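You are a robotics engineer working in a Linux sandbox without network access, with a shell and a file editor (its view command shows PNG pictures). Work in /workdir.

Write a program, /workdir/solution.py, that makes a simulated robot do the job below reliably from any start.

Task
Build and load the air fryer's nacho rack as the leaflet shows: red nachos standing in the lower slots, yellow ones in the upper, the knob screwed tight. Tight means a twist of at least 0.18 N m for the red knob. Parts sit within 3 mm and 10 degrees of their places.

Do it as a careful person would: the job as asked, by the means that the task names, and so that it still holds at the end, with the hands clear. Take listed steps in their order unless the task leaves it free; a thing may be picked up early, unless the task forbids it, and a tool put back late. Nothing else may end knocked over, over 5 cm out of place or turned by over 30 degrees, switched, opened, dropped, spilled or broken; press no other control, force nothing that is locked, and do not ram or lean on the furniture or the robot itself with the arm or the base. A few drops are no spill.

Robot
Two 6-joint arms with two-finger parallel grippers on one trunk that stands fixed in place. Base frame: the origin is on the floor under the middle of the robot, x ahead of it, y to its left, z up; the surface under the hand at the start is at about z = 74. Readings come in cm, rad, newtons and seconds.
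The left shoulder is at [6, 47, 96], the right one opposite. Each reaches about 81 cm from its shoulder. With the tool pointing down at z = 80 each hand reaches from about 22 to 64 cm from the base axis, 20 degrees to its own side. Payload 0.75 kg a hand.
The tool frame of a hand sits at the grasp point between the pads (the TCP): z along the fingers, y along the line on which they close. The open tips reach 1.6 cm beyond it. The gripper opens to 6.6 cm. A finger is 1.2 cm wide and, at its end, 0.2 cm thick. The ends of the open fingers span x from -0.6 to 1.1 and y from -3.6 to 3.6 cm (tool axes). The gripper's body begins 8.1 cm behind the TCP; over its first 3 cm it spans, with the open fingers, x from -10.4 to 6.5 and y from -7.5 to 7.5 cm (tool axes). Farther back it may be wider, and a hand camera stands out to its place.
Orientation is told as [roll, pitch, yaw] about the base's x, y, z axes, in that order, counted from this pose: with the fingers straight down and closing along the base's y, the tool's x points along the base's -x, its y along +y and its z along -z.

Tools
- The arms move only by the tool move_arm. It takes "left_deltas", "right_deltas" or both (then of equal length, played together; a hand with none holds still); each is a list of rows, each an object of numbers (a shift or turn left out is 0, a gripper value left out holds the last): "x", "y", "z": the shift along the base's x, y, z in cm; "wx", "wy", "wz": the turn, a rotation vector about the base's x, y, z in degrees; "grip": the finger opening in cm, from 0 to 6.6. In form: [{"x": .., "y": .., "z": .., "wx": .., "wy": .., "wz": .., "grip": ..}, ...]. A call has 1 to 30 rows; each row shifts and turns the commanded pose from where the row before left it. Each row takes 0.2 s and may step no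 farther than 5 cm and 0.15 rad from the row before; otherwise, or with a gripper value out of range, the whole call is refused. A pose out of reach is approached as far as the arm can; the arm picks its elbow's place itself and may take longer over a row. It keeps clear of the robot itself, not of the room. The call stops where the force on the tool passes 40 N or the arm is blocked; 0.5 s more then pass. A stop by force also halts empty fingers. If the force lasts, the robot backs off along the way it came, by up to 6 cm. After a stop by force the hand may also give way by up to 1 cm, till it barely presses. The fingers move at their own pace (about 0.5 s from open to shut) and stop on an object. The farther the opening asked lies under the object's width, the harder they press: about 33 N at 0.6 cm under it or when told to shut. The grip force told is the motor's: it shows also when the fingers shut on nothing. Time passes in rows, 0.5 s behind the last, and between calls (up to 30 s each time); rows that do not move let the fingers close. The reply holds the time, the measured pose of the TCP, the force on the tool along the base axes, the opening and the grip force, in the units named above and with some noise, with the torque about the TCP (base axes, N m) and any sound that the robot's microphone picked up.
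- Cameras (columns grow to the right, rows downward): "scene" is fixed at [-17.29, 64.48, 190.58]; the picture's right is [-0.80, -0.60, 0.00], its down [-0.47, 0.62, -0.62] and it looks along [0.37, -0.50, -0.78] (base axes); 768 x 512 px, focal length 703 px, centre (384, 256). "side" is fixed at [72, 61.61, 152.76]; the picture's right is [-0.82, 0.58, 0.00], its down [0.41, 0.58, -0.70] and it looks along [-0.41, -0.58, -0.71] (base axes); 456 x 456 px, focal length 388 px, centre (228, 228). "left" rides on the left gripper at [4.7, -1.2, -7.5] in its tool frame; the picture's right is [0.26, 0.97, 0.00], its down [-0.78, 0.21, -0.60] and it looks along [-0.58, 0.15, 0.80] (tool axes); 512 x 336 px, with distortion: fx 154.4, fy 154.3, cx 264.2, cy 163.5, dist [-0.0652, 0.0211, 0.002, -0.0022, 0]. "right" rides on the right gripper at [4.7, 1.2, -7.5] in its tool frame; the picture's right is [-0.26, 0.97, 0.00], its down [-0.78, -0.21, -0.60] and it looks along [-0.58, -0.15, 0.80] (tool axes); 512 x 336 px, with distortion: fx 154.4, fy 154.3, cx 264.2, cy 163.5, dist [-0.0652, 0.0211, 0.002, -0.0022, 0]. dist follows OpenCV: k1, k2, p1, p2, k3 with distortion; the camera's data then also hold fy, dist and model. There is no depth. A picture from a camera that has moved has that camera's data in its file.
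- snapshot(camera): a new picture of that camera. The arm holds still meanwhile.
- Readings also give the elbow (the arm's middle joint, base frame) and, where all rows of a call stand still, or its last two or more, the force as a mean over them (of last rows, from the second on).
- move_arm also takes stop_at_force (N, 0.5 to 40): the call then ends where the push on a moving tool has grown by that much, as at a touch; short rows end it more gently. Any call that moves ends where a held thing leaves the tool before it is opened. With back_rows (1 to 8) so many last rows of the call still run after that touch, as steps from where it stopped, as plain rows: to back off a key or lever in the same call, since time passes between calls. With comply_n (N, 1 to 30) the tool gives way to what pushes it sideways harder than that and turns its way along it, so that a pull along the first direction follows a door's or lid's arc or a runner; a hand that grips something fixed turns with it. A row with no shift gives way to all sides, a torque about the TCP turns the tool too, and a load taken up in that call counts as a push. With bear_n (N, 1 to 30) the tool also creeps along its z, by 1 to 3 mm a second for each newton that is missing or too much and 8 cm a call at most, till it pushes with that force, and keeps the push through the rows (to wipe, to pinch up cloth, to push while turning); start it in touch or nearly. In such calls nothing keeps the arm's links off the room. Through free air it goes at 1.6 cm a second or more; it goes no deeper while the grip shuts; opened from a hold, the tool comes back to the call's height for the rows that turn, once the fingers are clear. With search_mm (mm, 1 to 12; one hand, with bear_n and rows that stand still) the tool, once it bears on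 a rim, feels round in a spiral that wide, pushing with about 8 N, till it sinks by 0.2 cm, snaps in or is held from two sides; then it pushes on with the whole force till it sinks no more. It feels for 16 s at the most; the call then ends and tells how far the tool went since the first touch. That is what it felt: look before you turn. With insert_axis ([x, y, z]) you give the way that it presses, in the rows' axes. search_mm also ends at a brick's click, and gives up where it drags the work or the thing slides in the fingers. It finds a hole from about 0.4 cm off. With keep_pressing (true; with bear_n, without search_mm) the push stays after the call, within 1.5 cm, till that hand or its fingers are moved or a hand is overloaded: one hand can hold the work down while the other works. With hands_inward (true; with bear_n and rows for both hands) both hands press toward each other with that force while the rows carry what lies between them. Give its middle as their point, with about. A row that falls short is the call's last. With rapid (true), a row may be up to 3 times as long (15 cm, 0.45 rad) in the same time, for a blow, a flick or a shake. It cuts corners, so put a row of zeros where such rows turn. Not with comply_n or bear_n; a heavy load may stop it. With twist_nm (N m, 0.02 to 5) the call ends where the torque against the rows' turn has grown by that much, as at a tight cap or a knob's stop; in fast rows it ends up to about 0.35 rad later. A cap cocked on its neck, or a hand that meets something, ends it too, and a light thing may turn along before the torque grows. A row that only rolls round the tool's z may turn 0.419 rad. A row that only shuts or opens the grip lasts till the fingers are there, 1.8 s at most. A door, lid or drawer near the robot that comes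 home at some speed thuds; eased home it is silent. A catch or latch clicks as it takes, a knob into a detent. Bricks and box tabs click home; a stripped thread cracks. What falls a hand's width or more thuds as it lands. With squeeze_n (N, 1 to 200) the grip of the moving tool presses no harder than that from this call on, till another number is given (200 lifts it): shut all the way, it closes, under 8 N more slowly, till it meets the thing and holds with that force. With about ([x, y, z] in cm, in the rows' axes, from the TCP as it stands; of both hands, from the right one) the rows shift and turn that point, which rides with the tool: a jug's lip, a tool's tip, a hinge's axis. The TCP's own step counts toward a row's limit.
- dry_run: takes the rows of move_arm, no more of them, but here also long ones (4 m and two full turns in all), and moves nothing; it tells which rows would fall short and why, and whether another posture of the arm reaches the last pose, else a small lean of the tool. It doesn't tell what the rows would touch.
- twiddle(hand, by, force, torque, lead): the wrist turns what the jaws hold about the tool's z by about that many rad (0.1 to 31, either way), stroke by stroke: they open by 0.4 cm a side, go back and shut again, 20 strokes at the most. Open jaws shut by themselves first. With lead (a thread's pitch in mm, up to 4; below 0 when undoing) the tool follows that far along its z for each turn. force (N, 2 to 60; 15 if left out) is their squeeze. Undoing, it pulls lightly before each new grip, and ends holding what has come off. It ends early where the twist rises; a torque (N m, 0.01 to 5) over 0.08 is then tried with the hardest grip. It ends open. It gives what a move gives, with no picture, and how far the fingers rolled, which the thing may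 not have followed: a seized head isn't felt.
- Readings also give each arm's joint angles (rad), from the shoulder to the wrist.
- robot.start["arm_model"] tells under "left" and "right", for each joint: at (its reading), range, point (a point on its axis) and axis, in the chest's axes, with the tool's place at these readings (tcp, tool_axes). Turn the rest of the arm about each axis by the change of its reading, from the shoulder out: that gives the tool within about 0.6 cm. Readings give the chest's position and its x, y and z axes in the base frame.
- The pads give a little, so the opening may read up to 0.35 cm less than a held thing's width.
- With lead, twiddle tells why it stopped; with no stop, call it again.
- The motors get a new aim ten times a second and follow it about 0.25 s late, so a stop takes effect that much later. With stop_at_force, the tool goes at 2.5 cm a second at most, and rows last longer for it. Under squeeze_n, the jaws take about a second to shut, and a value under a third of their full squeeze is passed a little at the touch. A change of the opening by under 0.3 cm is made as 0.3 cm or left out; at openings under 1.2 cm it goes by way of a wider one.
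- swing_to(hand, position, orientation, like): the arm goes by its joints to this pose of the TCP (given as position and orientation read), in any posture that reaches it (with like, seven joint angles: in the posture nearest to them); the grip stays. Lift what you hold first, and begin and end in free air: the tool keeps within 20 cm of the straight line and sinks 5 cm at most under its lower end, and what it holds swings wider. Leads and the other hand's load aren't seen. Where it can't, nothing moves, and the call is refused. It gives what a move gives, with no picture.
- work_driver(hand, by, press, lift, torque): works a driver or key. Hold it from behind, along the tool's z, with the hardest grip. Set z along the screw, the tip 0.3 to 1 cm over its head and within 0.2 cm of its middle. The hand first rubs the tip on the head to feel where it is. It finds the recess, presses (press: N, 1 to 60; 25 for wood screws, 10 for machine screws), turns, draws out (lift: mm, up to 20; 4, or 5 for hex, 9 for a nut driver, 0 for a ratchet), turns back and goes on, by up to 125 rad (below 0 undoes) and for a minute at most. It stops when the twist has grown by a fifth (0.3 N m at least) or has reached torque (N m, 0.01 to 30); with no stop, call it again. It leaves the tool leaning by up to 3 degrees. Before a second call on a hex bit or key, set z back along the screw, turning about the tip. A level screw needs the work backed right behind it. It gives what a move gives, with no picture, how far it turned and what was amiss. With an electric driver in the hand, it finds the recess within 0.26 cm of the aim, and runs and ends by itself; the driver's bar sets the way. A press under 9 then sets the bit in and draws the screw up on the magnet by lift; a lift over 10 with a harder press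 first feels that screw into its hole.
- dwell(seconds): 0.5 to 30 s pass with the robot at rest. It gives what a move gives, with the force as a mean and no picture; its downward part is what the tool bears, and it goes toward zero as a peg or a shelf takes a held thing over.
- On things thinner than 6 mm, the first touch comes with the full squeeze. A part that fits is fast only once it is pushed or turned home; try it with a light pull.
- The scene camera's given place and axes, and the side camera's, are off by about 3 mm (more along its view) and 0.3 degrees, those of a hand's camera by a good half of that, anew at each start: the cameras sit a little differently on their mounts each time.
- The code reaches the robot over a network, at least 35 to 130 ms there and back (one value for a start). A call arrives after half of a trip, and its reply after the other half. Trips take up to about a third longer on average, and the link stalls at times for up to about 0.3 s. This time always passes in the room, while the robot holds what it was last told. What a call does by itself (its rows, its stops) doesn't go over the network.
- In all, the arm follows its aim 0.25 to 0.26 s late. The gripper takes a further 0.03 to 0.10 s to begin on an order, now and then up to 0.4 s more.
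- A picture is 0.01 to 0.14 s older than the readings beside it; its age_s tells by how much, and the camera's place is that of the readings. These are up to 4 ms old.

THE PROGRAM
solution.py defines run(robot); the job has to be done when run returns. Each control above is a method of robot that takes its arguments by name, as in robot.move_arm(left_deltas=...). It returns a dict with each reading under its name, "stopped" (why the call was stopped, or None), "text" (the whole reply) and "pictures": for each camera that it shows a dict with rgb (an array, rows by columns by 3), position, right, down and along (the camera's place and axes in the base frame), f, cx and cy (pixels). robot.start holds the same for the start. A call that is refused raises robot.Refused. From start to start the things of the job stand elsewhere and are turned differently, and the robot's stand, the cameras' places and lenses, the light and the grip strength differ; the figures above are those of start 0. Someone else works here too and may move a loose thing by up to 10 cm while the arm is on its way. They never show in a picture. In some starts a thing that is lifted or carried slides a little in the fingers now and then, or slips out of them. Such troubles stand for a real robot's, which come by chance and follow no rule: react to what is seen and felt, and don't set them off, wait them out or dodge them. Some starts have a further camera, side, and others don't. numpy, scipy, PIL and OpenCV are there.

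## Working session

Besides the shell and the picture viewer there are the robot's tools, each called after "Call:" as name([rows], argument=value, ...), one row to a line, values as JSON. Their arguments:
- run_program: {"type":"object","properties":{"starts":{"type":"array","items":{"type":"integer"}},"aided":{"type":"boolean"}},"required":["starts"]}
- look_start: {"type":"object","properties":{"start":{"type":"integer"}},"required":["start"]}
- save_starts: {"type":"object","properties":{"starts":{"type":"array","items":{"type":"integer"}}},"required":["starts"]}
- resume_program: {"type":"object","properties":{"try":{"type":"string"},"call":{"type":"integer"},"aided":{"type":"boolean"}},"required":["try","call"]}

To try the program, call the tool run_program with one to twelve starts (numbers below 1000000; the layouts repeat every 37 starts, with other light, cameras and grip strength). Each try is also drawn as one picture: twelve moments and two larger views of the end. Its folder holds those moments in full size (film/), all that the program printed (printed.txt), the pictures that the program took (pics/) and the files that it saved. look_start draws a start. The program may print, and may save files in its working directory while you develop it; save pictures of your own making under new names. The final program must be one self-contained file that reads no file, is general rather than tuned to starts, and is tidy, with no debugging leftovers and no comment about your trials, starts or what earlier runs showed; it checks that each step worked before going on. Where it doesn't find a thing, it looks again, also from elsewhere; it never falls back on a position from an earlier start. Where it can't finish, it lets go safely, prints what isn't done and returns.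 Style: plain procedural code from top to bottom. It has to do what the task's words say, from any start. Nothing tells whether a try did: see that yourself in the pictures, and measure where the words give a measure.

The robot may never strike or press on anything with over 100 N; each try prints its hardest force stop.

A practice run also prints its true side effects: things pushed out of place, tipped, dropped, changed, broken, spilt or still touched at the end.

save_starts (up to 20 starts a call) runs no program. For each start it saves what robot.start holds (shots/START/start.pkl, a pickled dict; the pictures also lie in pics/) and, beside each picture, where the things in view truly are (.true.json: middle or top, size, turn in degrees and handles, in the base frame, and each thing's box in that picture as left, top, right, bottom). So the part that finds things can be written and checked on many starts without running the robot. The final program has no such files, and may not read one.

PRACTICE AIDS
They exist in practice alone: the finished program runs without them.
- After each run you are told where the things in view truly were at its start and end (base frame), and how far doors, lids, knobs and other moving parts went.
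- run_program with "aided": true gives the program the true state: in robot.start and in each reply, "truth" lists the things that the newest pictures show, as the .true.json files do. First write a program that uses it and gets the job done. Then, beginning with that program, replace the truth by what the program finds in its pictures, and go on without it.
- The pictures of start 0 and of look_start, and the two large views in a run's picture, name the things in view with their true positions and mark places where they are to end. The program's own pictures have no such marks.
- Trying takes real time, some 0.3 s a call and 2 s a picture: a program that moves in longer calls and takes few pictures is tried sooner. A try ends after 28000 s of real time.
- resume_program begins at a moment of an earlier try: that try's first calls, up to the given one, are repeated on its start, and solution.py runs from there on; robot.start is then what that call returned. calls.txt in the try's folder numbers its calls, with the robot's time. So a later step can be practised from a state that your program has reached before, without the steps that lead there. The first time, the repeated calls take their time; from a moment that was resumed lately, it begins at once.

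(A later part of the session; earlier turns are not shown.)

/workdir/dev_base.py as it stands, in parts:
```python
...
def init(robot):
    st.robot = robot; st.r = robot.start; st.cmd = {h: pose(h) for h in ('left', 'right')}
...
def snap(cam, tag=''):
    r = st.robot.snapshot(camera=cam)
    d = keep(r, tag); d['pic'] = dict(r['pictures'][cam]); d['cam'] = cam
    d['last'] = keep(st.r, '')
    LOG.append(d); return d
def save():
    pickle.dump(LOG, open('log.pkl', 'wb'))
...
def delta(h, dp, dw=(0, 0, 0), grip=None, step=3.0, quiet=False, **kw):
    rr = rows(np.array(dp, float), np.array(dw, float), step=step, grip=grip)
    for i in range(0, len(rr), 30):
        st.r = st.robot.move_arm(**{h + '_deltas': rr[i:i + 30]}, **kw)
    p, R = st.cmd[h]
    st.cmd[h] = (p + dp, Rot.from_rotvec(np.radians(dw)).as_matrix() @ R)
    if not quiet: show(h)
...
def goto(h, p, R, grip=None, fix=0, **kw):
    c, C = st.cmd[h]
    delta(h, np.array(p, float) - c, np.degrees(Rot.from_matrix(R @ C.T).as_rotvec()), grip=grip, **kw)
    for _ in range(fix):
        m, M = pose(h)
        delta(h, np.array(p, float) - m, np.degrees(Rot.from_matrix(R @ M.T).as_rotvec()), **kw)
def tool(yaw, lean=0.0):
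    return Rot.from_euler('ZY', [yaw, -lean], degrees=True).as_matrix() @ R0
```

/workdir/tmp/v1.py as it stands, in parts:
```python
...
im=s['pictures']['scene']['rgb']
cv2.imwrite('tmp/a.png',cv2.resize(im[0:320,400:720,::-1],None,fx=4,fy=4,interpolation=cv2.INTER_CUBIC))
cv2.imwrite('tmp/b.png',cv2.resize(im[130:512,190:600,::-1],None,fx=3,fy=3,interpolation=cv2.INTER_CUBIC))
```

Call:
run_program(starts=[0], aided=true)

```text
start 0: the program ran to its end; ended at 41 s after 47 calls; force stops 0; side effects: none; picture: runs/004_start0/film.png
truly, at the start (base frame, cm): black drip pan middle [47.0, -3.0, 79.1], turned -90.0 degrees; round slotted rack middle [45.4, 17.8, 75.0], turned -90.0 degrees; round slotted rack middle [46.2, -24.8, 75.0], turned 82.0 degrees; black riser middle [29.5, -22.1, 75.8], turned -97.0 degrees; red chilli nacho middle [28.4, 35.7, 77.5], turned -88.0 degrees; red chilli nacho middle [34.6, 35.9, 77.5], turned -88.0 degrees; red chilli nacho middle [37.7, 36.0, 77.5], turned -88.0 degrees; red chilli nacho middle [47.0, 36.4, 77.5], turned -88.0 degrees; red chilli nacho middle [40.3, -40.7, 77.5], turned -92.0 degrees; red chilli nacho middle [49.6, -40.9, 77.5], turned -92.0 degrees; red chilli nacho middle [52.7, -41.0, 77.5], turned -92.0 degrees; red chilli nacho middle [58.9, -41.2, 77.5], turned -92.0 degrees; yellow corn nacho middle [31.5, 35.8, 77.5], turned -88.0 degrees; yellow corn nacho middle [40.8, 36.2, 77.5], turned -88.0 degrees; yellow corn nacho middle [43.9, 36.3, 77.5], turned -88.0 degrees; yellow corn nacho middle [50.1, 36.5, 77.5], turned -88.0 degrees
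truly, at the end (base frame, cm): black drip pan middle [47.0, -3.0, 79.1], turned -90.0 degrees; round slotted rack middle [45.4, 17.8, 75.0], turned -90.0 degrees; round slotted rack middle [46.2, -24.8, 75.0], turned 82.0 degrees; black riser middle [29.5, -22.1, 75.8], turned -97.0 degrees; red chilli nacho middle [28.4, 35.7, 77.5], turned -88.0 degrees; red chilli nacho middle [34.6, 35.9, 77.5], turned -88.0 degrees; red chilli nacho middle [37.7, 36.0, 77.5], turned -88.0 degrees; red chilli nacho middle [47.0, 36.4, 77.5], turned -88.0 degrees; red chilli nacho middle [40.3, -40.7, 77.5], turned -92.0 degrees; red chilli nacho middle [49.6, -40.9, 77.5], turned -92.0 degrees; red chilli nacho middle [52.7, -41.0, 77.5], turned -92.0 degrees; red chilli nacho middle [58.9, -41.2, 77.5], turned -92.0 degrees; yellow corn nacho middle [31.5, 35.8, 77.5], turned -88.0 degrees; yellow corn nacho middle [40.8, 36.2, 77.5], turned -88.0 degrees; yellow corn nacho middle [43.9, 36.3, 77.5], turned -88.0 degrees; yellow corn nacho middle [50.1, 36.5, 77.5], turned -88.0 degrees
8.5 pos [ 45.62 -24.9   79.93] cmd-pos [0.58 0.1  1.07] rot [-0.1 -2.1 -1. ] F [10.2, 5.4, -6.0] T [0.0, 0.24, 0.17] open 6.58 0.1 None
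right t 19.4 pos [ 46.22 -25.01  80.89] cmd-pos [0.56 0.31 1.18] rot [-0.3 -2.4 -0.4] F [8.8, 1.5, -7.7] T [0.06, 0.25, 0.02] open 6.58 0.1 None
right t 21.1 pos [ 45.81 -25.05  90.06] cmd-pos [ 0.39  0.25 -0.06] rot [-1.1 -0.6 -0.1] F [-11.5, -6.2, -0.7] T [0.12, -0.08, -0.01] open 6.58 0.0 None
right t 23.1 pos [ 49.09 -40.78  87.5 ] cmd-pos [ 0.51 -0.12  0.5 ] rot [-0.4 -2.4  0.4] F [4.5, 0.5, -0.7] T [0.06, 0.09, -0.09] open 1.98 0.1 None
right t 23.9 pos [ 49.57 -40.99  87.48] cmd-pos [ 0.54 -0.03  1.02] rot [-0.4 -3.4 -0. ] F [9.7, 1.2, -2.0] T [0.06, 0.28, -0.07] open 1.98 0.0 None
right t 25.1 pos [ 49.44 -40.99  83.65] cmd-pos [ 0.16  0.09 -0.65] rot [-0.3 -0.8 -0.3] F [2.5, -0.6, 4.9] T [-0.09, 0.23, 0.12] open 1.98 0.0 None
right t 25.9 pos [ 49.71 -40.93  82.88] cmd-pos [ 0.05  0.12 -0.53] rot [-0.7 -0.9 -0.3] F [3.1, 0.8, 4.7] T [-0.01, 0.23, 0.03] open 1.98 0.0 None
right t 28.1 pos [ 49.08 -40.8   90.61] cmd-pos [ 0.52 -0.1   1.39] rot [-0.6 -2.8 -0.5] F [0.4, 0.7, -5.9] T [0.02, -0.19, 0.05] open 6.58 0.1 None
right t 31.1 pos [43.74 -6.45 90.  ] cmd-pos [0.26 0.45 0.  ] rot [-0.2 -0.9 -0.2] F [-9.5, -11.6, -0.1] T [-0.09, 0.22, 0.0] open 6.58 0.1 None
right t 31.9 pos [44.06 -5.92 89.86] cmd-pos [0.2  0.37 0.14] rot [-0.2 -0.8 -0.4] F [-9.6, -11.8, 0.0] T [-0.14, 0.21, -0.05] open 6.58 0.0 None
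right t 33.0 pos [46.65 -3.29 88.07] cmd-pos [ 0.35  0.29 -0.07] rot [ 0.1 -0.7 -0.5] F [-6.5, -6.1, 2.4] T [-0.21, 0.07, -0.01] open 6.58 0.0 None
right t 33.8 pos [47.02 -3.12 87.72] cmd-pos [0.33 0.41 0.21] rot [ 0.  -0.9 -0.4] F [-10.7, -12.1, 1.5] T [-0.17, 0.26, -0.02] open 6.58 0.1 None
right t 35.8 pos [ 34.98 -15.08  88.89] cmd-pos [0.02 0.08 1.11] rot [ 0.4 -1.   0. ] F [10.5, 10.0, -2.7] T [0.11, -0.18, 0.0] open 6.58 0.1 None
right t 37.0 pos [ 34.94 -15.14  82.54] cmd-pos [ 0.06  0.14 -0.54] rot [-0.7  0.   0.1] F [2.3, 2.0, 4.2] T [-0.19, 0.1, 0.03] open 6.58 0.0 None
right t 37.8 pos [ 34.77 -15.29  81.65] cmd-pos [ 0.29  0.43 -0.19] rot [-0.7 -0.6  0.2] F [-5.4, -6.8, 3.4] T [-0.12, 0.06, -0.01] open 6.58 0.1 None
right t 39.4 pos [ 29.1  -22.2   81.57] cmd-pos [0.4  0.1  0.43] rot [ 0.6 -1.1  0. ] F [6.5, 7.6, -4.8] T [-0.19, 0.13, 0.0] open 6.58 0.0 None
right t 40.2 pos [ 29.35 -22.33  81.87] cmd-pos [0.55 0.33 0.56] rot [ 0.6 -1.7  0. ] F [5.3, 5.5, -4.5] T [-0.13, 0.2, -0.07] open 6.58 0.1 None
```

```bash
cd /workdir; ls runs/004_start0 runs/004_start0/pics | head -60; head -c 5000 runs/004_start0/printed.txt; head -5 runs/004_start0/calls.txt
```

```text
runs/004_start0:
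calls.txt
film
film.png
log.pkl
pics
printed.txt
solution.py

runs/004_start0/pics:
000_left.json
000_left.png
000_right.json
000_right.png
000_scene.json
000_scene.png
000_side.json
000_side.png
007_right.json
007_right.png
011_right.json
011_right.png
016_right.json
016_right.png
018_right.json
018_right.png
020_right.json
020_right.png
024_right.json
024_right.png
027_right.json
027_right.png
032_right.json
032_right.png
035_right.json
035_right.png
040_right.json
040_right.png
043_right.json
043_right.png
048_right.json
048_right.png
051_right.json
051_right.png
052_scene.json
052_scene.png
053_side.json
053_side.png
['stopped', 'text', 'clock', 'left_position', 'left_orientation', 'left_contact_force', 'left_wrist_torque', 'left_opening', 'left_finger_force', 'left_joint angles', 'left_elbow', 'right_position', 'right_orientation', 'right_contact_force', 'right_wrist_torque', 'right_opening', 'right_finger_force', 'right_joint angles', 'right_elbow', 'chest position', 'chest axes', 'truth', 'pictures', 'arm_model']
right t 2.0 pos [ 41.73 -24.78  92.7 ] cmd-pos [ 0.27 -0.02 -0.7 ] rot [-0.2  0.5 -0.2] F [1.8, 1.6, 3.4] T [-0.16, 0.19, 0.01] open 6.6 0.1 None
clock: 2.0
left_position: [32.99, 12.96, 106.0]
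left_orientation: [0.009, 0.009, 0.0]
left_contact_force: [2.5, -2.7, 3.2]
left_wrist_torque: [0.26, 0.19, -0.01]
left_opening: 6.6
left_finger_force: 0.0
left_joint angles: [0.901, 0.272, 0.0, 1.208, 0.002, 1.674, 0.899]
left_elbow: [14.6, 36.2, 123.29]
right_position: [41.73, -24.78, 92.7]
right_orientation: [0.004, -0.008, 0.004]
right_contact_force: [1.8, 1.6, 3.4]
right_wrist_torque: [-0.16, 0.19, 0.01]
right_opening: 6.6
right_finger_force: 0.1
right_joint angles: [0.557, 0.274, 0.0, 1.658, 0.0, 1.201, 0.553]
right_elbow: [17.71, -39.69, 123.31]
right joints allow a turn about the tool's z of: [2.443, -3.491]
chest position: [-0.02, -0.0, 95.99]
chest axes: [[1.0, 0.0, 0.0], [0.0, 1.0, 0.0], [0.0, 0.0, 1.0]]
['stopped', 'text', 'clock', 'left_position', 'left_orientation', 'left_contact_force', 'left_wrist_torque', 'left_opening', 'left_finger_force', 'left_joint angles', 'left_elbow', 'right_position', 'right_orientation', 'right_contact_force', 'right_wrist_torque', 'right_opening', 'right_finger_force', 'right_joint angles', 'right_elbow', "right joints allow a turn about the tool's z of", 'chest position', 'chest axes', 'truth', 'pictures'] []
right t 2.8 pos [ 41.76 -24.77  92.58] cmd-pos [ 0.24 -0.03 -0.58] rot [-0.2  0.5 -0.2] F [0.8, 1.7, 5.3] T [-0.2, 0.22, 0.03] open 6.6 0.1 None
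right t 3.6 pos [ 41.88 -24.91  91.91] cmd-pos [ 0.36  0.08 -0.49] rot [-0.5  0.2 -0.1] F [-3.4, -1.8, 2.6] T [-0.14, 0.08, 0.01] open 6.6 0.1 None
right t 4.5 pos [ 41.98 -24.96  91.66] cmd-pos [ 0.38  0.24 -0.15] rot [-0.3 -0.1  0.1] F [-11.2, -7.4, -2.4] T [0.21, -0.13, -0.01] open 6.6 0.0 None
right t 5.3 pos [ 42.07 -24.82  91.84] cmd-pos [0.31 0.26 0.01] rot [-0.1 -0.2  0.1] F [-11.1, -6.1, -1.8] T [0.06, -0.27, 0.03] open 6.6 0.1 None
taken
['stopped', 'text', 'taken', 'truth', 'tag', 'pic', 'cam', 'last']
[{'name': 'black drip pan', 'centre': [47.0, -3.0, 79.1], 'size': [18.0, 18.0, 10.1], 'yaw': -90.0, 'tilt': 0, 'foot_top_z': [74.0, 84.1]}, {'name': 'round slotted rack', 'centre': [45.4, 17.8, 75.0], 'size': [17.0, 16.9, 2.1], 'yaw': -90.0, 'tilt': 0, 'foot_top_z': [74.0, 76.1]}, {'name': 'round slotted rack', 'centre': [46.2, -24.8, 75.0], 'size': [17.0, 16.9, 2.1], 'yaw': 82.0, 'tilt': 0, 'foot_top_z': [74.0, 76.1]}, {'name': 'black riser', 'centre': [29.5, -22.1, 75.8], 'size': [2.7, 2.7, 3.6], 'yaw': -97.0, 'tilt': 0, 'foot_top_z': [74.0, 77.6]}, {'name': 'red chilli nacho', 'centre': [28.4, 35.7, 77.5], 'size': [5.2, 0.3, 4.5], 'yaw': -88.0, 'tilt': 0, 'foot_top_z': [75.2, 79.7]}, {'name': 'red chilli nacho', 'centre': [34.6, 35.9, 77.5], 'size': [5.2, 0.3, 4.5], 'yaw': -88.0, 'tilt': 0, 'foot_top_z': [75.2, 79.7]}, {'name': 'red chilli nacho', 'centre': [37.7, 36.0, 77.5], 'size': [5.2, 0.3, 4.5], 'yaw': -88.0, 'tilt': 0, 'foot_top_z': [75.2, 79.7]}, {'name': 'red chilli nacho', 'centre': [47.0, 36.4, 77.5], 'size': [5.2, 0.3, 4.5], 'yaw': -88.0, 'tilt': 0, 'foot_top_z': [75.2, 79.7]}, {'name': 'red chilli nacho', 'centre': [40.3, -40.7, 77.5], 'size': [5.2, 0.3, 4.5], 'yaw': -92.0, 'tilt': 0, 'foot_top_z': [75.2, 79.7]}, {'name': 'red chilli nacho', 'centre':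 [49.6, -40.9, 77.5], 'size': [5.2, 0.3, 4.5], 'yaw': -92.0, 'tilt': 0, 'foot_top_z': [75.2, 79.7]}, {'name': 'red chilli nacho', 'centre': [52.7, -41.0, 77.5], 'size': [5.2, 0.3, 4.5], 'yaw': -92.0, 'tilt': 0, 'foot_top_z': [75.2, 79.7]}, {'name': 'red chilli nacho', 'centre': [58.9, -41.2, 77.5], 'size': [5.2, 0.3, 4.5], 'yaw': -92.0, 'tilt': 0, 'foot_top_z': [75.2, 79.7]}, {'name': 'yellow corn nacho', 'centre': [31.5, 35.8, 77.5], 'size': [5.2, 0.3, 4.5], 'yaw': -88.0, 'tilt': 0, 'foot_top_z': [75.2, 79.7]}, {'name': 'yellow corn nacho', 'centre': [40.8, 36.2, 77.5], 'size': [5.2, 0.3, 4.5], 'yaw': -88.0, 'tilt': 0, 'foot_top_z': [75.2, 79.7]}, {'name': 'yellow corn nacho', 'centre': [43.9, 36.3, 77.5], 'size': [5.2, 0.3, 4.5], 'yaw': -88.0, 'tilt': 0, 'foot_top_z': [75.2, 79.7]}, {'name': 'yellow corn nacho', 'centre': [50.1, 36.5, 77.5], 'size': [5.2, 0.3, 4.5], 'yaw': -88.0, 'tilt': 0, 'foot_top_z': [75.2, 79.7]}]
right t 6.6 pos [ 45.55 -24.87  85.24] cmd-pos [ 0.65  0.07 -0.24] rot [ 0.  -0.  -0.2] F [-10.2, -5.1, 0.2] T [-0.17, 0.18, 0.0] open 6.6 0.0 None
right t 7.5 pos [ 46.31 -24.77  84.92] cmd-pos [ 0.54  0.04 -0.16] rot [-0.1  0.2 -0.1] F [-12.5, -5.4, 0.4] T [0.05, -0.22, 0.05] open 6.6 0.1 None
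right t 8.3 pos [ 46.3  -24.82  84.9 ] cmd-p1 2.0 s move_arm
2 2.8 s move_arm
3 3.6 s move_arm
4 4.5 s move_arm
5 5.3 s move_arm
```

```bash
cd /workdir; cat > tmp/mont.py <<'E'
import sys,pickle,cv2,numpy as np
def mont(ims,cols,out):
    h=max(i.shape[0] for i in ims); w=max(i.shape[1] for i in ims)
    ims=[cv2.copyMakeBorder(i,0,h-i.shape[0],0,w-i.shape[1],0) for i in ims]
    while len(ims)%cols: ims.append(np.zeros_like(ims[0]))
    cv2.imwrite(out,np.vstack([np.hstack(ims[i:i+cols]) for i in range(0,len(ims),cols)]))
if __name__=='__main__':
    L=pickle.load(open(sys.argv[1]+'/log.pkl','rb'))
    idx=[int(a) for a in sys.argv[2].split(',')]
    sc=float(sys.argv[3]); cols=int(sys.argv[4])
    crop=[int(a) for a in sys.argv[5].split(',')] if len(sys.argv)>5 else None
    ims=[]
    for i in idx:
        im=np.ascontiguousarray(L[i]['pic']['rgb'][:,:,::-1])
        if crop: im=im[crop[1]:crop[3],crop[0]:crop[2]]
        im=cv2.resize(im,None,fx=sc,fy=sc,interpolation=cv2.INTER_CUBIC)
        cv2.putText(im,f"{i} {L[i]['tag']}",(5,18),0,0.6,(0,255,0),1)
        ims.append(im)
    mont(ims,cols,'tmp/a.png')
E
python3 tmp/mont.py runs/004_start0 0,1,2,3,4,5,6,7,8,9,10,11 1 3
```

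```text
(no output)
```

View /workdir/tmp/a.png

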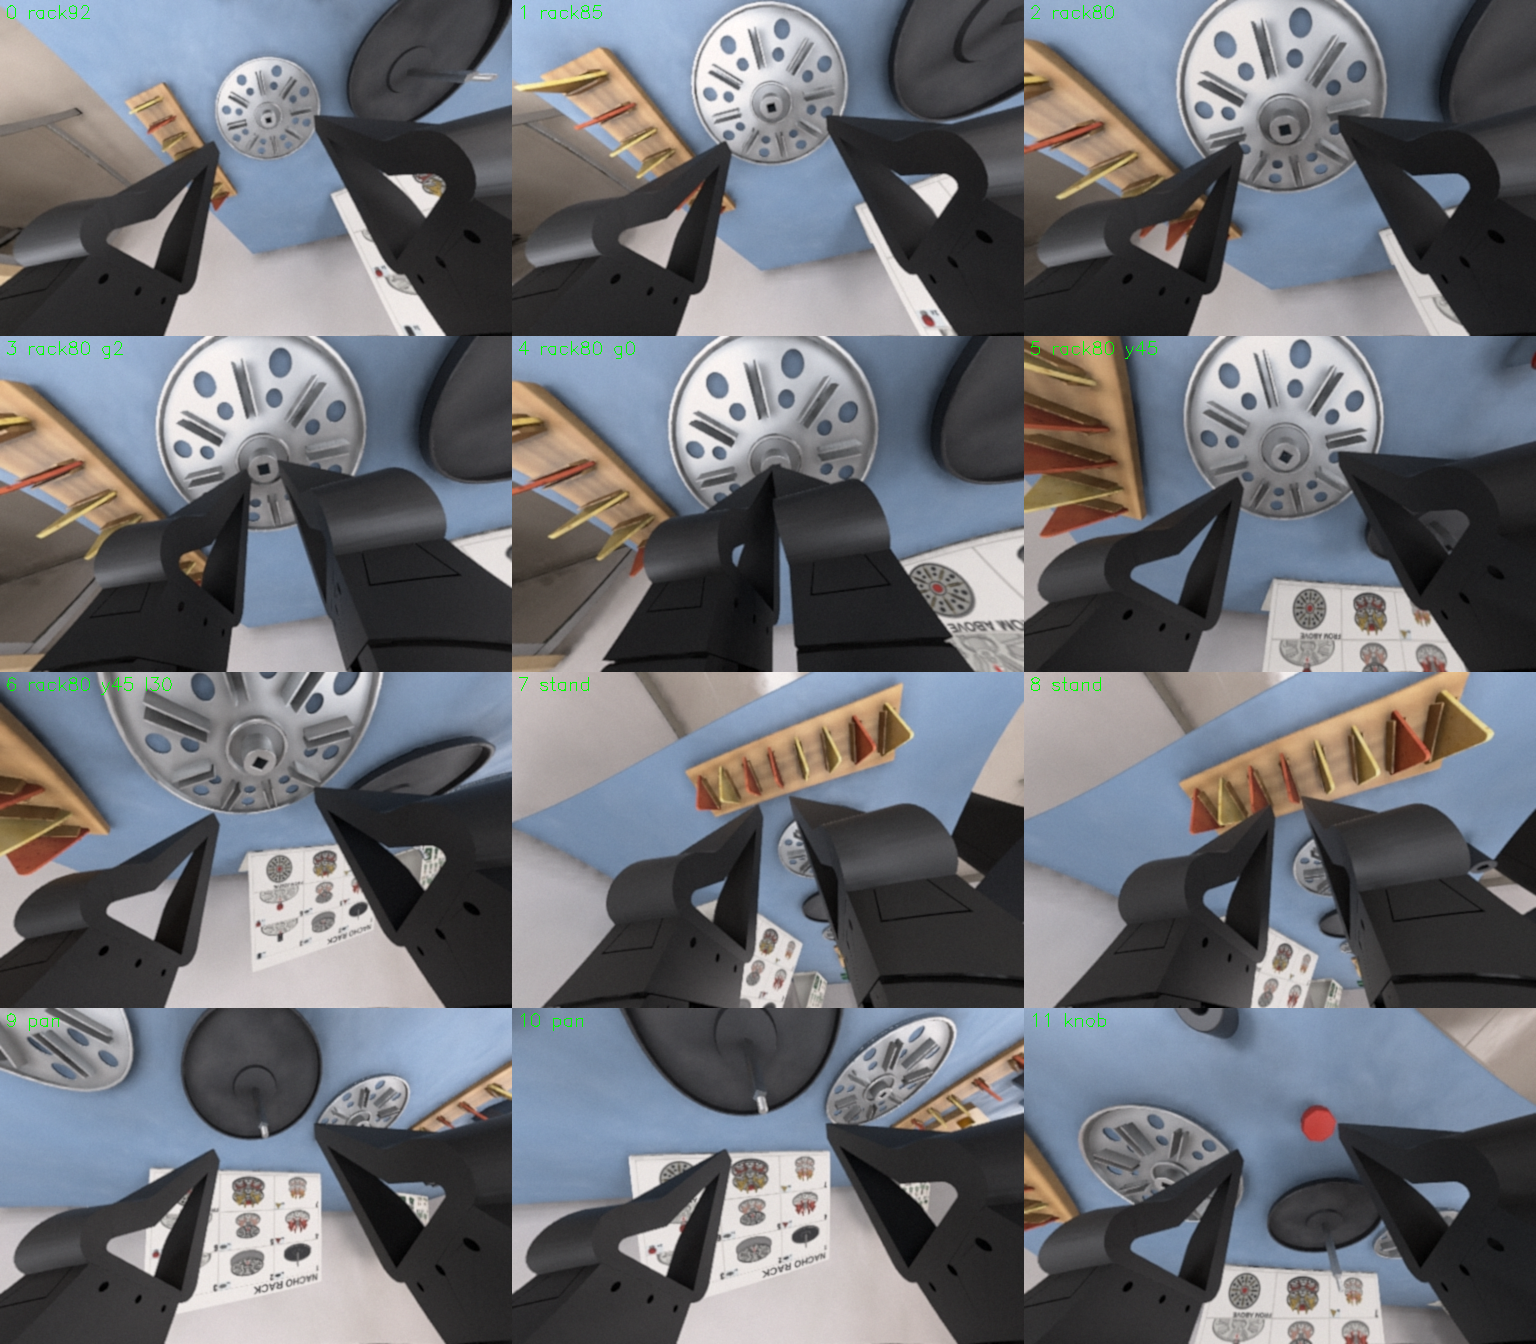

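```bash
cd /workdir; python3 tmp/mont.py runs/004_start0 2,6 3.2 1 100,0,400,200; cp tmp/a.png tmp/b.png;  python3 tmp/mont.py runs/004_start0 8,10 3.2 1 130,0,490,170
```

```text
(no output)
```

View /workdir/tmp/b.png

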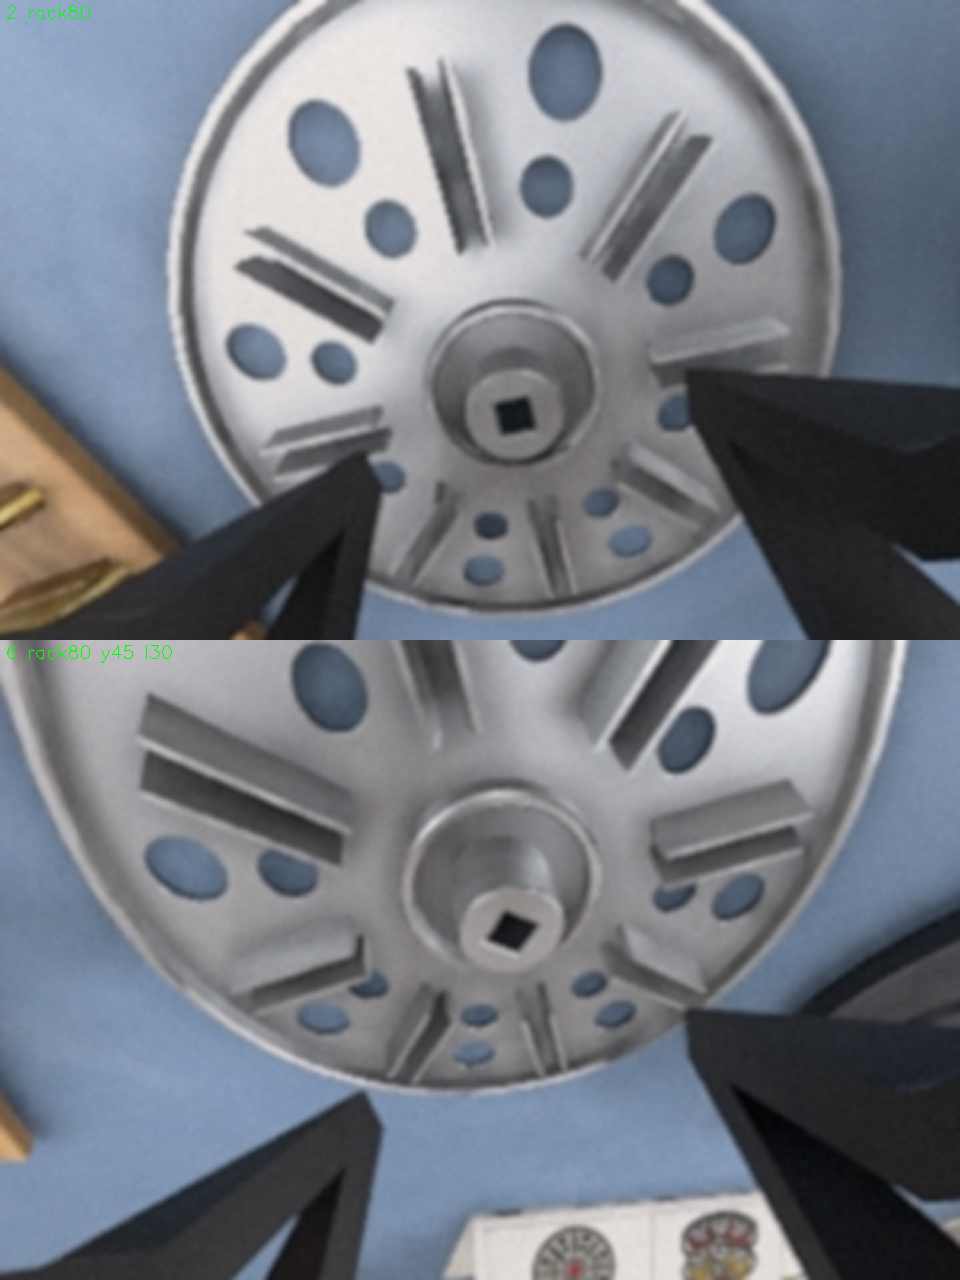

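View /workdir/tmp/a.png

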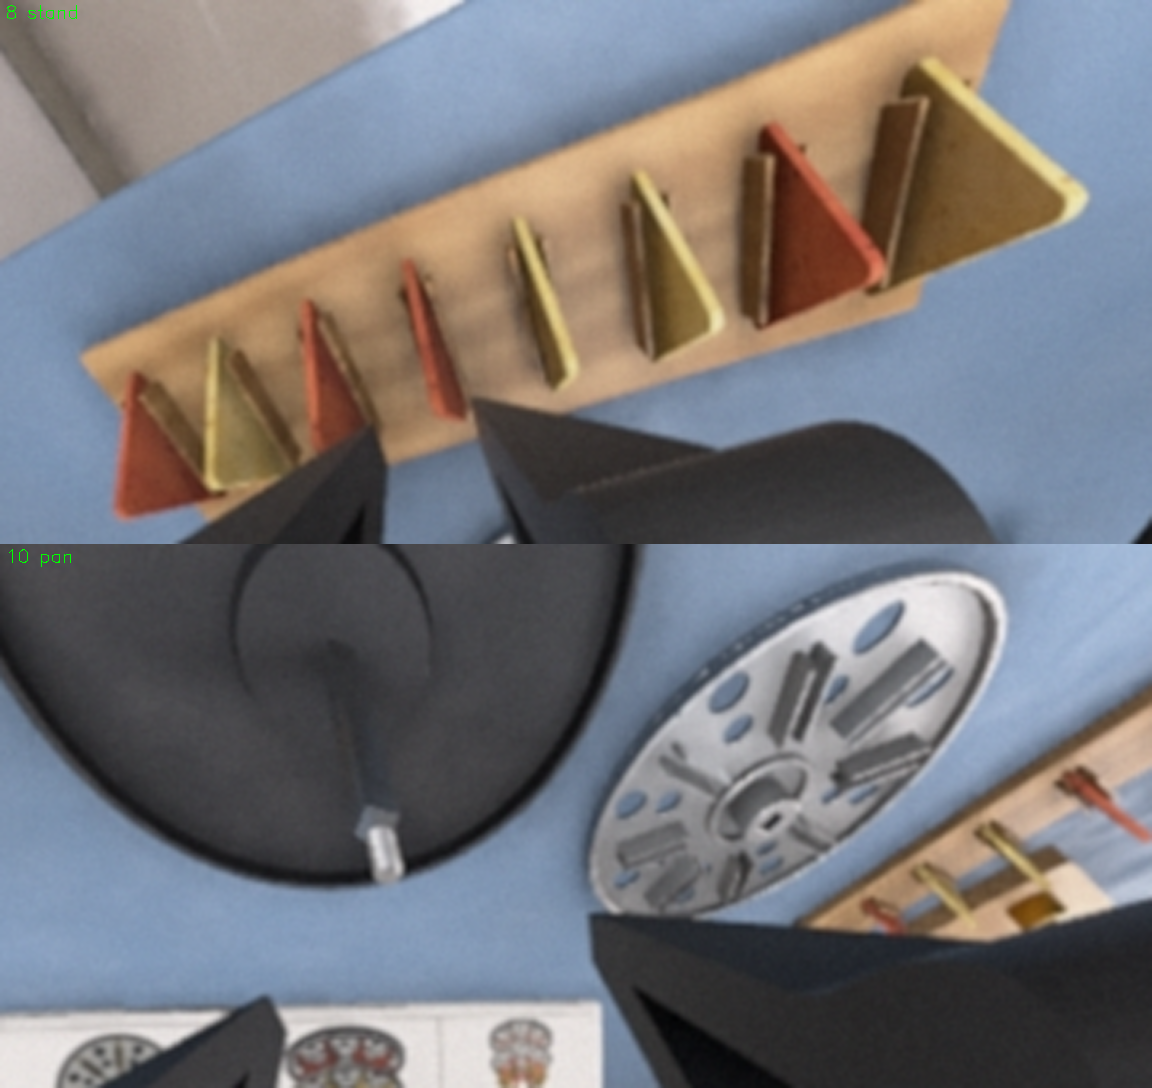

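```bash
cd /workdir; cat dev_base.py - > solution.py <<'E'
def run(robot):
    init(robot)
    h = 'right'
    goto(h, (40, -3, 92), tool(0, 25), quiet=True)
    goto(h, (43, -3, 82), tool(0, 25), fix=1, quiet=True); snap(h, 'post')
    goto(h, (47, -3, 80), tool(0, 25), fix=1); snap(h, 'post')
    delta(h, (0, 0, 0), grip=0.0, squeeze_n=20); snap(h, 'grip')
    delta(h, (-4, 0, 0), step=1, stop_at_force=30); snap(h, 'drag')
    delta(h, (-4, 0, 0), step=1, stop_at_force=30); snap(h, 'drag')
    delta(h, (0, 0, 0), (0, 0, 45), step=1, stop_at_force=30); snap(h, 'turn')
    delta(h, (0, 0, 0), grip=5.0)
    delta(h, (0, 0, 15))
    snap('scene'); snap('side')
    save()
E
```

```text
(no output)
```

Call:
run_program(starts=[0])

```text
start 0: the program ran to its end; ended at 20 s after 19 calls; force stops 0; side effects: none; picture: runs/005_start0/film.png
truly, at the start (base frame, cm): black drip pan middle [47.0, -3.0, 79.1], turned -90.0 degrees; round slotted rack middle [45.4, 17.8, 75.0], turned -90.0 degrees; round slotted rack middle [46.2, -24.8, 75.0], turned 82.0 degrees; black riser middle [29.5, -22.1, 75.8], turned -97.0 degrees; red chilli nacho middle [28.4, 35.7, 77.5], turned -88.0 degrees; red chilli nacho middle [34.6, 35.9, 77.5], turned -88.0 degrees; red chilli nacho middle [37.7, 36.0, 77.5], turned -88.0 degrees; red chilli nacho middle [47.0, 36.4, 77.5], turned -88.0 degrees; red chilli nacho middle [40.3, -40.7, 77.5], turned -92.0 degrees; red chilli nacho middle [49.6, -40.9, 77.5], turned -92.0 degrees; red chilli nacho middle [52.7, -41.0, 77.5], turned -92.0 degrees; red chilli nacho middle [58.9, -41.2, 77.5], turned -92.0 degrees; yellow corn nacho middle [31.5, 35.8, 77.5], turned -88.0 degrees; yellow corn nacho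 middle [40.8, 36.2, 77.5], turned -88.0 degrees; yellow corn nacho middle [43.9, 36.3, 77.5], turned -88.0 degrees; yellow corn nacho middle [50.1, 36.5, 77.5], turned -88.0 degrees
truly, at the end (base frame, cm): black drip pan middle [51.5, -6.2, 79.1], turned -93.0 degrees; round slotted rack middle [45.4, 17.8, 75.0], turned -90.0 degrees; round slotted rack middle [46.2, -24.8, 75.0], turned 82.0 degrees; black riser middle [29.5, -22.1, 75.8], turned -97.0 degrees; red chilli nacho middle [28.4, 35.7, 77.5], turned -88.0 degrees; red chilli nacho middle [34.6, 35.9, 77.5], turned -88.0 degrees; red chilli nacho middle [37.7, 36.0, 77.5], turned -88.0 degrees; red chilli nacho middle [47.0, 36.4, 77.5], turned -88.0 degrees; red chilli nacho middle [40.3, -40.7, 77.5], turned -92.0 degrees; red chilli nacho middle [49.6, -40.9, 77.5], turned -92.0 degrees; red chilli nacho middle [52.7, -41.0, 77.5], turned -92.0 degrees; yellow corn nacho middle [31.5, 35.8, 77.5], turned -88.0 degrees; yellow corn nacho middle [40.8, 36.2, 77.5], turned -88.0 degrees; yellow corn nacho middle [43.9, 36.3, 77.5], turned -88.0 degrees; yellow corn nacho middle [50.1, 36.5, 77.5], turned -88.0 degrees; yellow corn nacho middle [37.2, -40.6, 77.5], turned -92.0 degrees
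right t 5.8 pos [46.38 -3.29 79.78] cmd-pos [0.62 0.29 0.22] rot [ 0.4 -0.  -0.2] F [-10.5, -13.2, 3.0] T [-0.17, -0.03, -0.03] open 6.6 0.0 None
right t 6.6 pos [47.11 -2.91 79.93] cmd-pos [0.51 0.2  0.29] rot [ 0.2  0.2 -0.4] F [-11.9, -15.8, 2.5] T [0.14, -0.13, 0.11] open 6.6 0.1 None
right t 9.7 pos [47.28 -2.95 79.92] cmd-pos [0.34 0.24 0.3 ] rot [ 0.1  0.2 -0.1] F [-1.6, -2.1, 2.9] T [-0.16, 0.17, -0.17] open 0.0 6.4 None
right t 12.1 pos [43.14 -3.51 77.88] cmd-pos [0.48 0.8  2.34] rot [ 1.9 -0.9 -0.2] F [11.4, 16.2, -6.5] T [-0.15, 0.17, -0.14] open 0.0 5.9 None
right t 14.4 pos [39.19 -3.64 78.16] cmd-pos [0.43 0.93 2.06] rot [ 1.9 -0.6 -0.2] F [8.4, 14.8, -5.9] T [-0.2, 0.14, -0.14] open 0.0 6.8 None
right t 16.6 pos [39.08 -3.29 78.3 ] cmd-pos [0.54 0.58 1.92] rot [ 1.4 -1.2 -0.4] F [8.3, 12.7, -5.8] T [-0.25, 0.09, 0.03] open 0.0 6.4 None
right t 17.9 pos [39.05 -3.29 78.37] cmd-pos [0.57 0.58 1.85] rot [ 1.  -1.5 -0.7] F [7.3, 11.8, -6.6] T [-0.09, 0.0, 0.0] open 4.99 0.0 None
right t 19.5 pos [39.42 -2.9  92.8 ] cmd-pos [0.2  0.19 2.42] rot [ 1.4 -1.9 -0.6] F [-0.6, -0.1, -6.8] T [0.12, -0.17, 0.01] open 4.99 0.1 None
```

```bash
cd /workdir; python3 tmp/mont.py runs/005_start0 0,1,2,3,4,5 1 3; cp tmp/a.png tmp/b.png
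```

```text
(no output)
```

View /workdir/tmp/b.png

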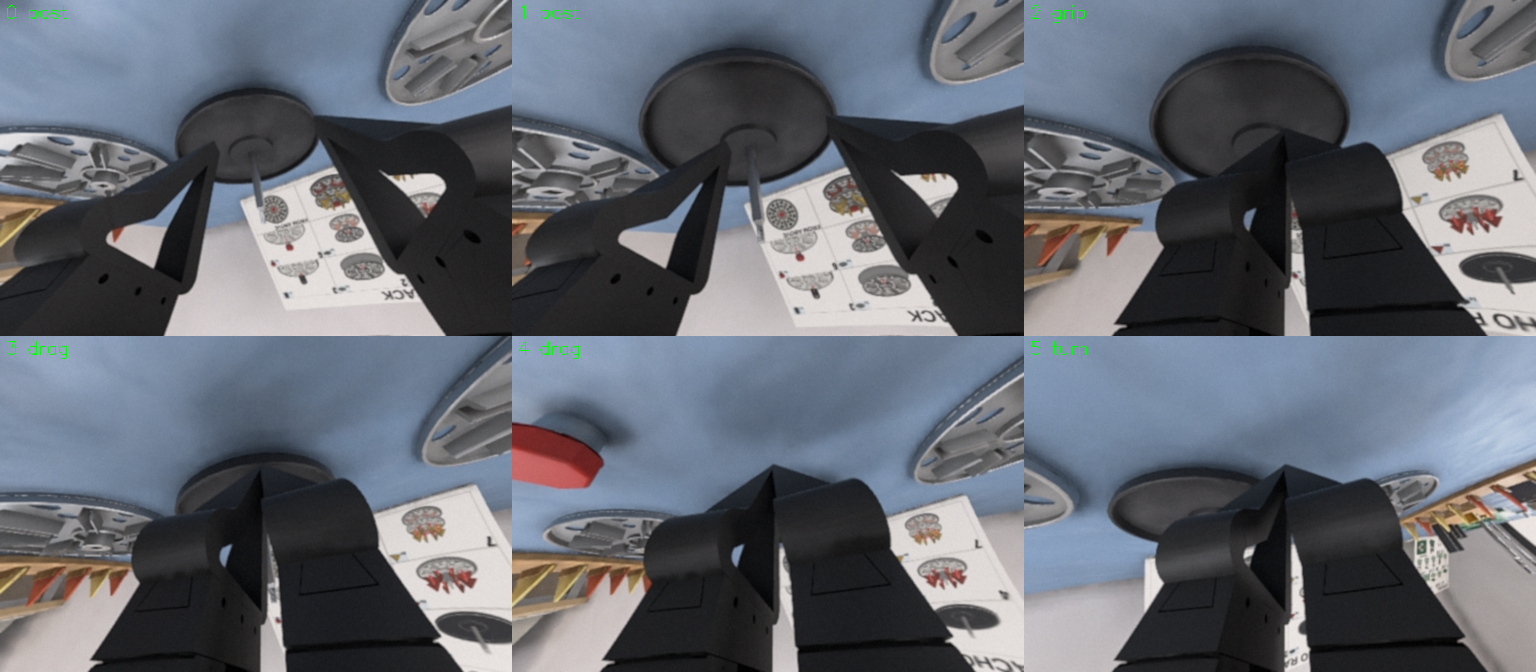

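View /workdir/runs/005_start0/film.png

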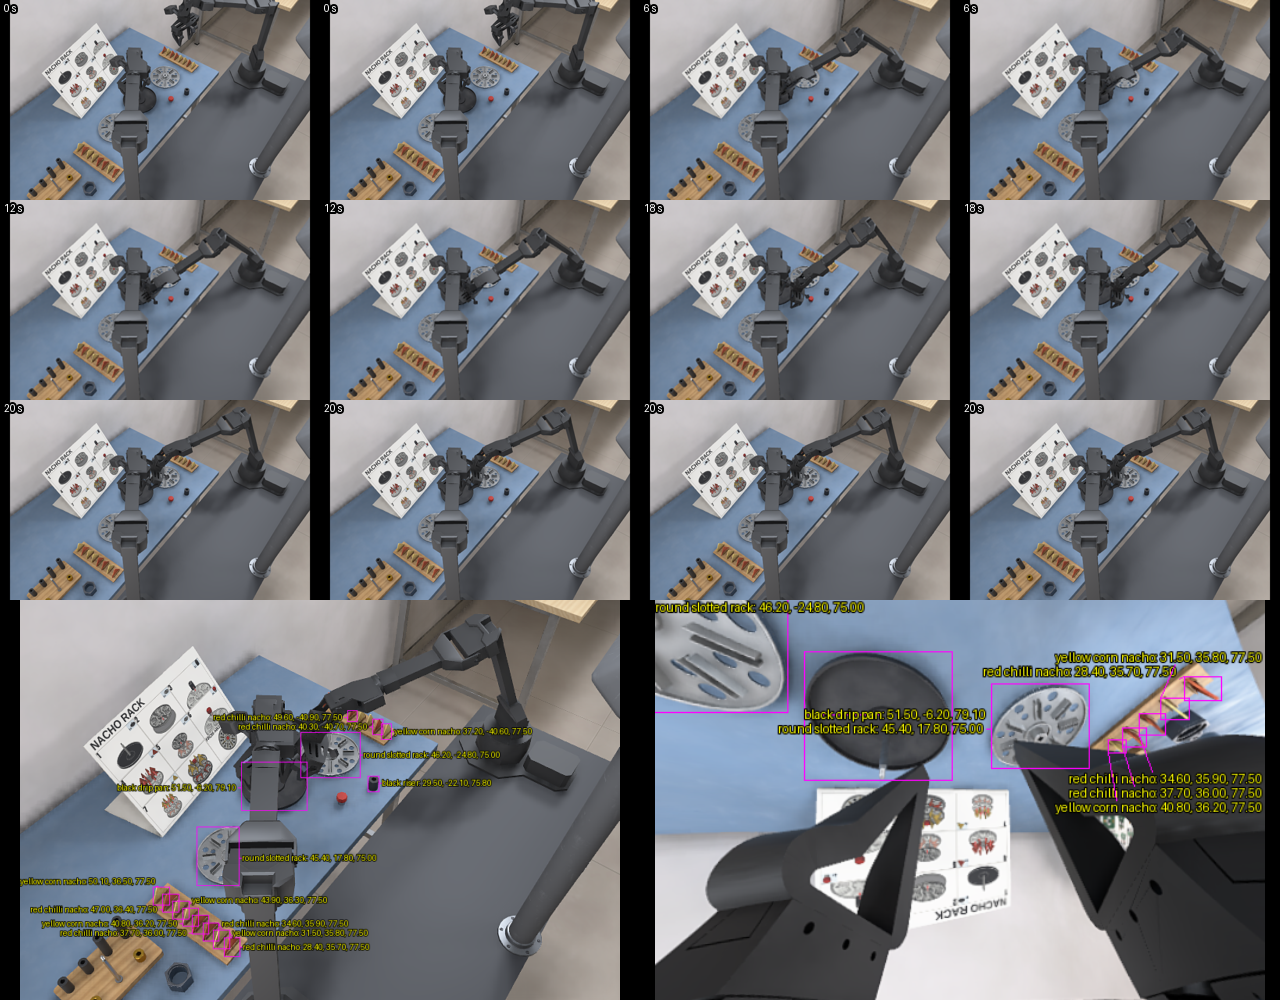

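```bash
cd /workdir; cat dev_base.py - > solution.py <<'E'
def find(d, name):
    return [t for t in d['truth'] if name in t['name']]
def run(robot):
    init(robot)
    h = 'right'
    goto('left', (30, 35, 100), tool(0, 0), quiet=True)
    goto(h, (40, -3, 92), tool(0, 25), quiet=True)
    goto(h, (40, -3, 85), tool(0, 25), fix=1, quiet=True); d = snap('scene', 'post')
    c = find(d, 'pan')[0]['centre']; print(c)
    goto(h, (c[0] - 4, c[1], 82), tool(0, 25), fix=1); d = snap(h, 'post'); print(find(d, 'pan'))
    goto(h, (c[0] + 0.5, c[1], 79), tool(0, 25), fix=1); snap(h, 'post')
    delta(h, (0, 0, 0), grip=0.0, squeeze_n=30); snap(h, 'grip')
    delta(h, (0, 0, 4), step=1); d = snap(h, 'lift'); print(find(d, 'pan'))
    delta(h, (-10, 0, 0), step=1); d = snap(h, 'drag'); print(find(d, 'pan'))
    delta(h, (0, 0, 0), (0, 0, 50), step=1); d = snap(h, 'turn'); print(find(d, 'pan'))
    delta(h, (0, 0, -3), step=1); d = snap(h, 'down'); print(find(d, 'pan'))
    delta(h, (0, 0, 0), grip=5.0)
    delta(h, (0, 0, 15))
    snap('scene'); snap('side')
    save()
E
```

```text
(no output)
```

Call:
run_program(starts=[24], aided=true)

```text
start 24: the program ran to its end; ended at 23 s after 25 calls; force stops 0; side effects: none; picture: runs/006_start24/film.png
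truly, at the start (base frame, cm): black drip pan middle [57.0, -3.0, 79.1], turned -90.0 degrees; round slotted rack middle [49.2, 17.7, 75.0], turned -79.0 degrees; round slotted rack middle [45.0, -23.1, 75.0], turned -82.0 degrees; black riser middle [44.3, -4.5, 75.8], turned 32.0 degrees; red chilli nacho middle [42.8, 33.9, 77.5], turned -77.0 degrees; red chilli nacho middle [48.9, 35.4, 77.5], turned -77.0 degrees; red chilli nacho middle [51.9, 36.1, 77.5], turned -77.0 degrees; red chilli nacho middle [60.9, 38.2, 77.5], turned -77.0 degrees; red chilli nacho middle [48.3, -39.7, 77.5], turned -94.0 degrees; red chilli nacho middle [57.6, -40.3, 77.5], turned -94.0 degrees; red chilli nacho middle [60.7, -40.5, 77.5], turned -94.0 degrees; red chilli nacho middle [66.9, -41.0, 77.5], turned -94.0 degrees; yellow corn nacho middle [45.8, 34.7, 77.5], turned -77.0 degrees; yellow corn nacho middle [54.9, 36.8, 77.5], turned -77.0 degrees; yellow corn nacho middle [57.9, 37.5, 77.5], turned -77.0 degrees; yellow corn nacho middle [63.9, 39.0, 77.5], turned -77.0 degrees
truly, at the end (base frame, cm): black drip pan middle [46.3, -2.2, 79.1], turned -42.0 degrees; round slotted rack middle [49.2, 17.7, 75.0], turned -79.0 degrees; round slotted rack middle [45.0, -23.1, 75.0], turned -82.0 degrees; black riser middle [36.2, -6.3, 75.8], turned 25.0 degrees; red chilli nacho middle [42.8, 33.9, 77.5], turned -77.0 degrees; red chilli nacho middle [48.9, 35.4, 77.5], turned -77.0 degrees; red chilli nacho middle [51.9, 36.1, 77.5], turned -77.0 degrees; red chilli nacho middle [60.9, 38.2, 77.5], turned -77.0 degrees; red chilli nacho middle [48.3, -39.7, 77.5], turned -94.0 degrees; red chilli nacho middle [57.6, -40.3, 77.5], turned -94.0 degrees; red chilli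 nacho middle [60.7, -40.5, 77.5], turned -94.0 degrees; red chilli nacho middle [66.9, -41.0, 77.5], turned -94.0 degrees; yellow corn nacho middle [45.8, 34.7, 77.5], turned -77.0 degrees; yellow corn nacho middle [54.9, 36.8, 77.5], turned -77.0 degrees; yellow corn nacho middle [57.9, 37.5, 77.5], turned -77.0 degrees; yellow corn nacho middle [63.9, 39.0, 77.5], turned -77.0 degrees
[57.0, -3.0, 79.1]
right t 7.6 pos [52.52 -3.17 82.08] cmd-pos [ 0.48  0.17 -0.08] rot [-0.1  0.3 -0.3] F [-15.6, -17.9, 1.2] T [0.15, -0.21, 0.08] open 6.6 0.1 None
right t 8.5 pos [53.07 -3.01 81.89] cmd-pos [0.41 0.18 0.03] rot [-0.1  0.3 -0.7] F [-17.0, -19.0, 1.0] T [0.12, -0.23, 0.12] open 6.6 0.0 None
[{'name': 'black drip pan', 'centre': [57.0, -3.0, 79.1], 'size': [18.0, 18.0, 10.1], 'yaw': -90.0, 'tilt': 0, 'foot_top_z': [74.0, 84.1]}]
right t 9.6 pos [55.89 -3.37 79.44] cmd-pos [ 1.61  0.37 -0.44] rot [-0.1  0.1 -0.2] F [-16.0, -17.5, 2.9] T [0.07, -0.13, 0.04] open 6.6 0.1 None
right t 10.4 pos [56.05 -3.31 79.77] cmd-pos [ 3.06  0.68 -1.21] rot [-0.5  0.5 -0.4] F [-19.5, -19.8, 4.8] T [0.15, -0.19, 0.06] open 6.6 0.0 None
right t 11.6 pos [56.25 -3.43 79.69] cmd-pos [ 2.86  0.8  -1.13] rot [-0.8  0.6 -0.2] F [3.0, 5.0, 6.0] T [0.08, 0.2, -0.05] open 0.82 30.2 None
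right t 13.1 pos [55.53 -4.08 79.93] cmd-pos [3.58 1.45 2.63] rot [ 1.2 -1.9 -0. ] F [-1.8, -0.8, -8.6] T [0.39, -0.2, 0.01] open 0.82 30.2 None
[{'name': 'black drip pan', 'centre': [56.4, -3.3, 79.3], 'size': [18.0, 18.0, 10.1], 'yaw': -91.0, 'tilt': 2, 'foot_top_z': [73.9, 84.6]}]
right t 15.8 pos [46.02 -4.3  80.19] cmd-pos [3.09 1.67 2.37] rot [ 2.  -1.7  0.2] F [14.4, 18.9, -11.3] T [-0.08, 0.25, -0.21] open 0.8 29.7 None
[{'name': 'black drip pan', 'centre': [46.8, -3.3, 79.5], 'size': [18.0, 18.0, 10.1], 'yaw': -91.0, 'tilt': 4, 'foot_top_z': [73.8, 85.1]}]
right t 18.0 pos [45.64 -3.99 80.38] cmd-pos [3.47 1.36 2.18] rot [ 1.5 -3.  -0.4] F [10.7, 11.9, -11.7] T [-0.02, 0.0, -0.07] open 0.84 30.2 None
[{'name': 'black drip pan', 'centre': [45.9, -2.5, 79.1], 'size': [18.0, 18.0, 10.1], 'yaw': -45.0, 'tilt': 0, 'foot_top_z': [74.0, 84.3]}]
right t 19.3 pos [46.07 -3.69 80.24] cmd-pos [ 3.04  1.06 -0.68] rot [-0.6 -1.4 -0.2] F [2.8, 2.9, 7.7] T [-0.21, 0.3, 0.0] open 0.78 29.9 None
[{'name': 'black drip pan', 'centre': [46.3, -2.2, 79.1], 'size': [18.0, 18.0, 10.1], 'yaw': -42.0, 'tilt': 0, 'foot_top_z': [74.0, 84.1]}]
right t 20.9 pos [46.06 -3.66 80.25] cmd-pos [ 3.05  1.03 -0.69] rot [-0.5 -1.4 -0.8] F [-4.2, -4.2, 2.4] T [-0.06, 0.16, -0.02] open 4.98 0.0 None
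right t 22.5 pos [46.28 -3.52 92.84] cmd-pos [2.83 0.89 1.72] rot [ 0.9 -2.8 -0.6] F [2.4, 0.0, -5.8] T [0.19, -0.11, 0.03] open 4.98 0.1 None
```

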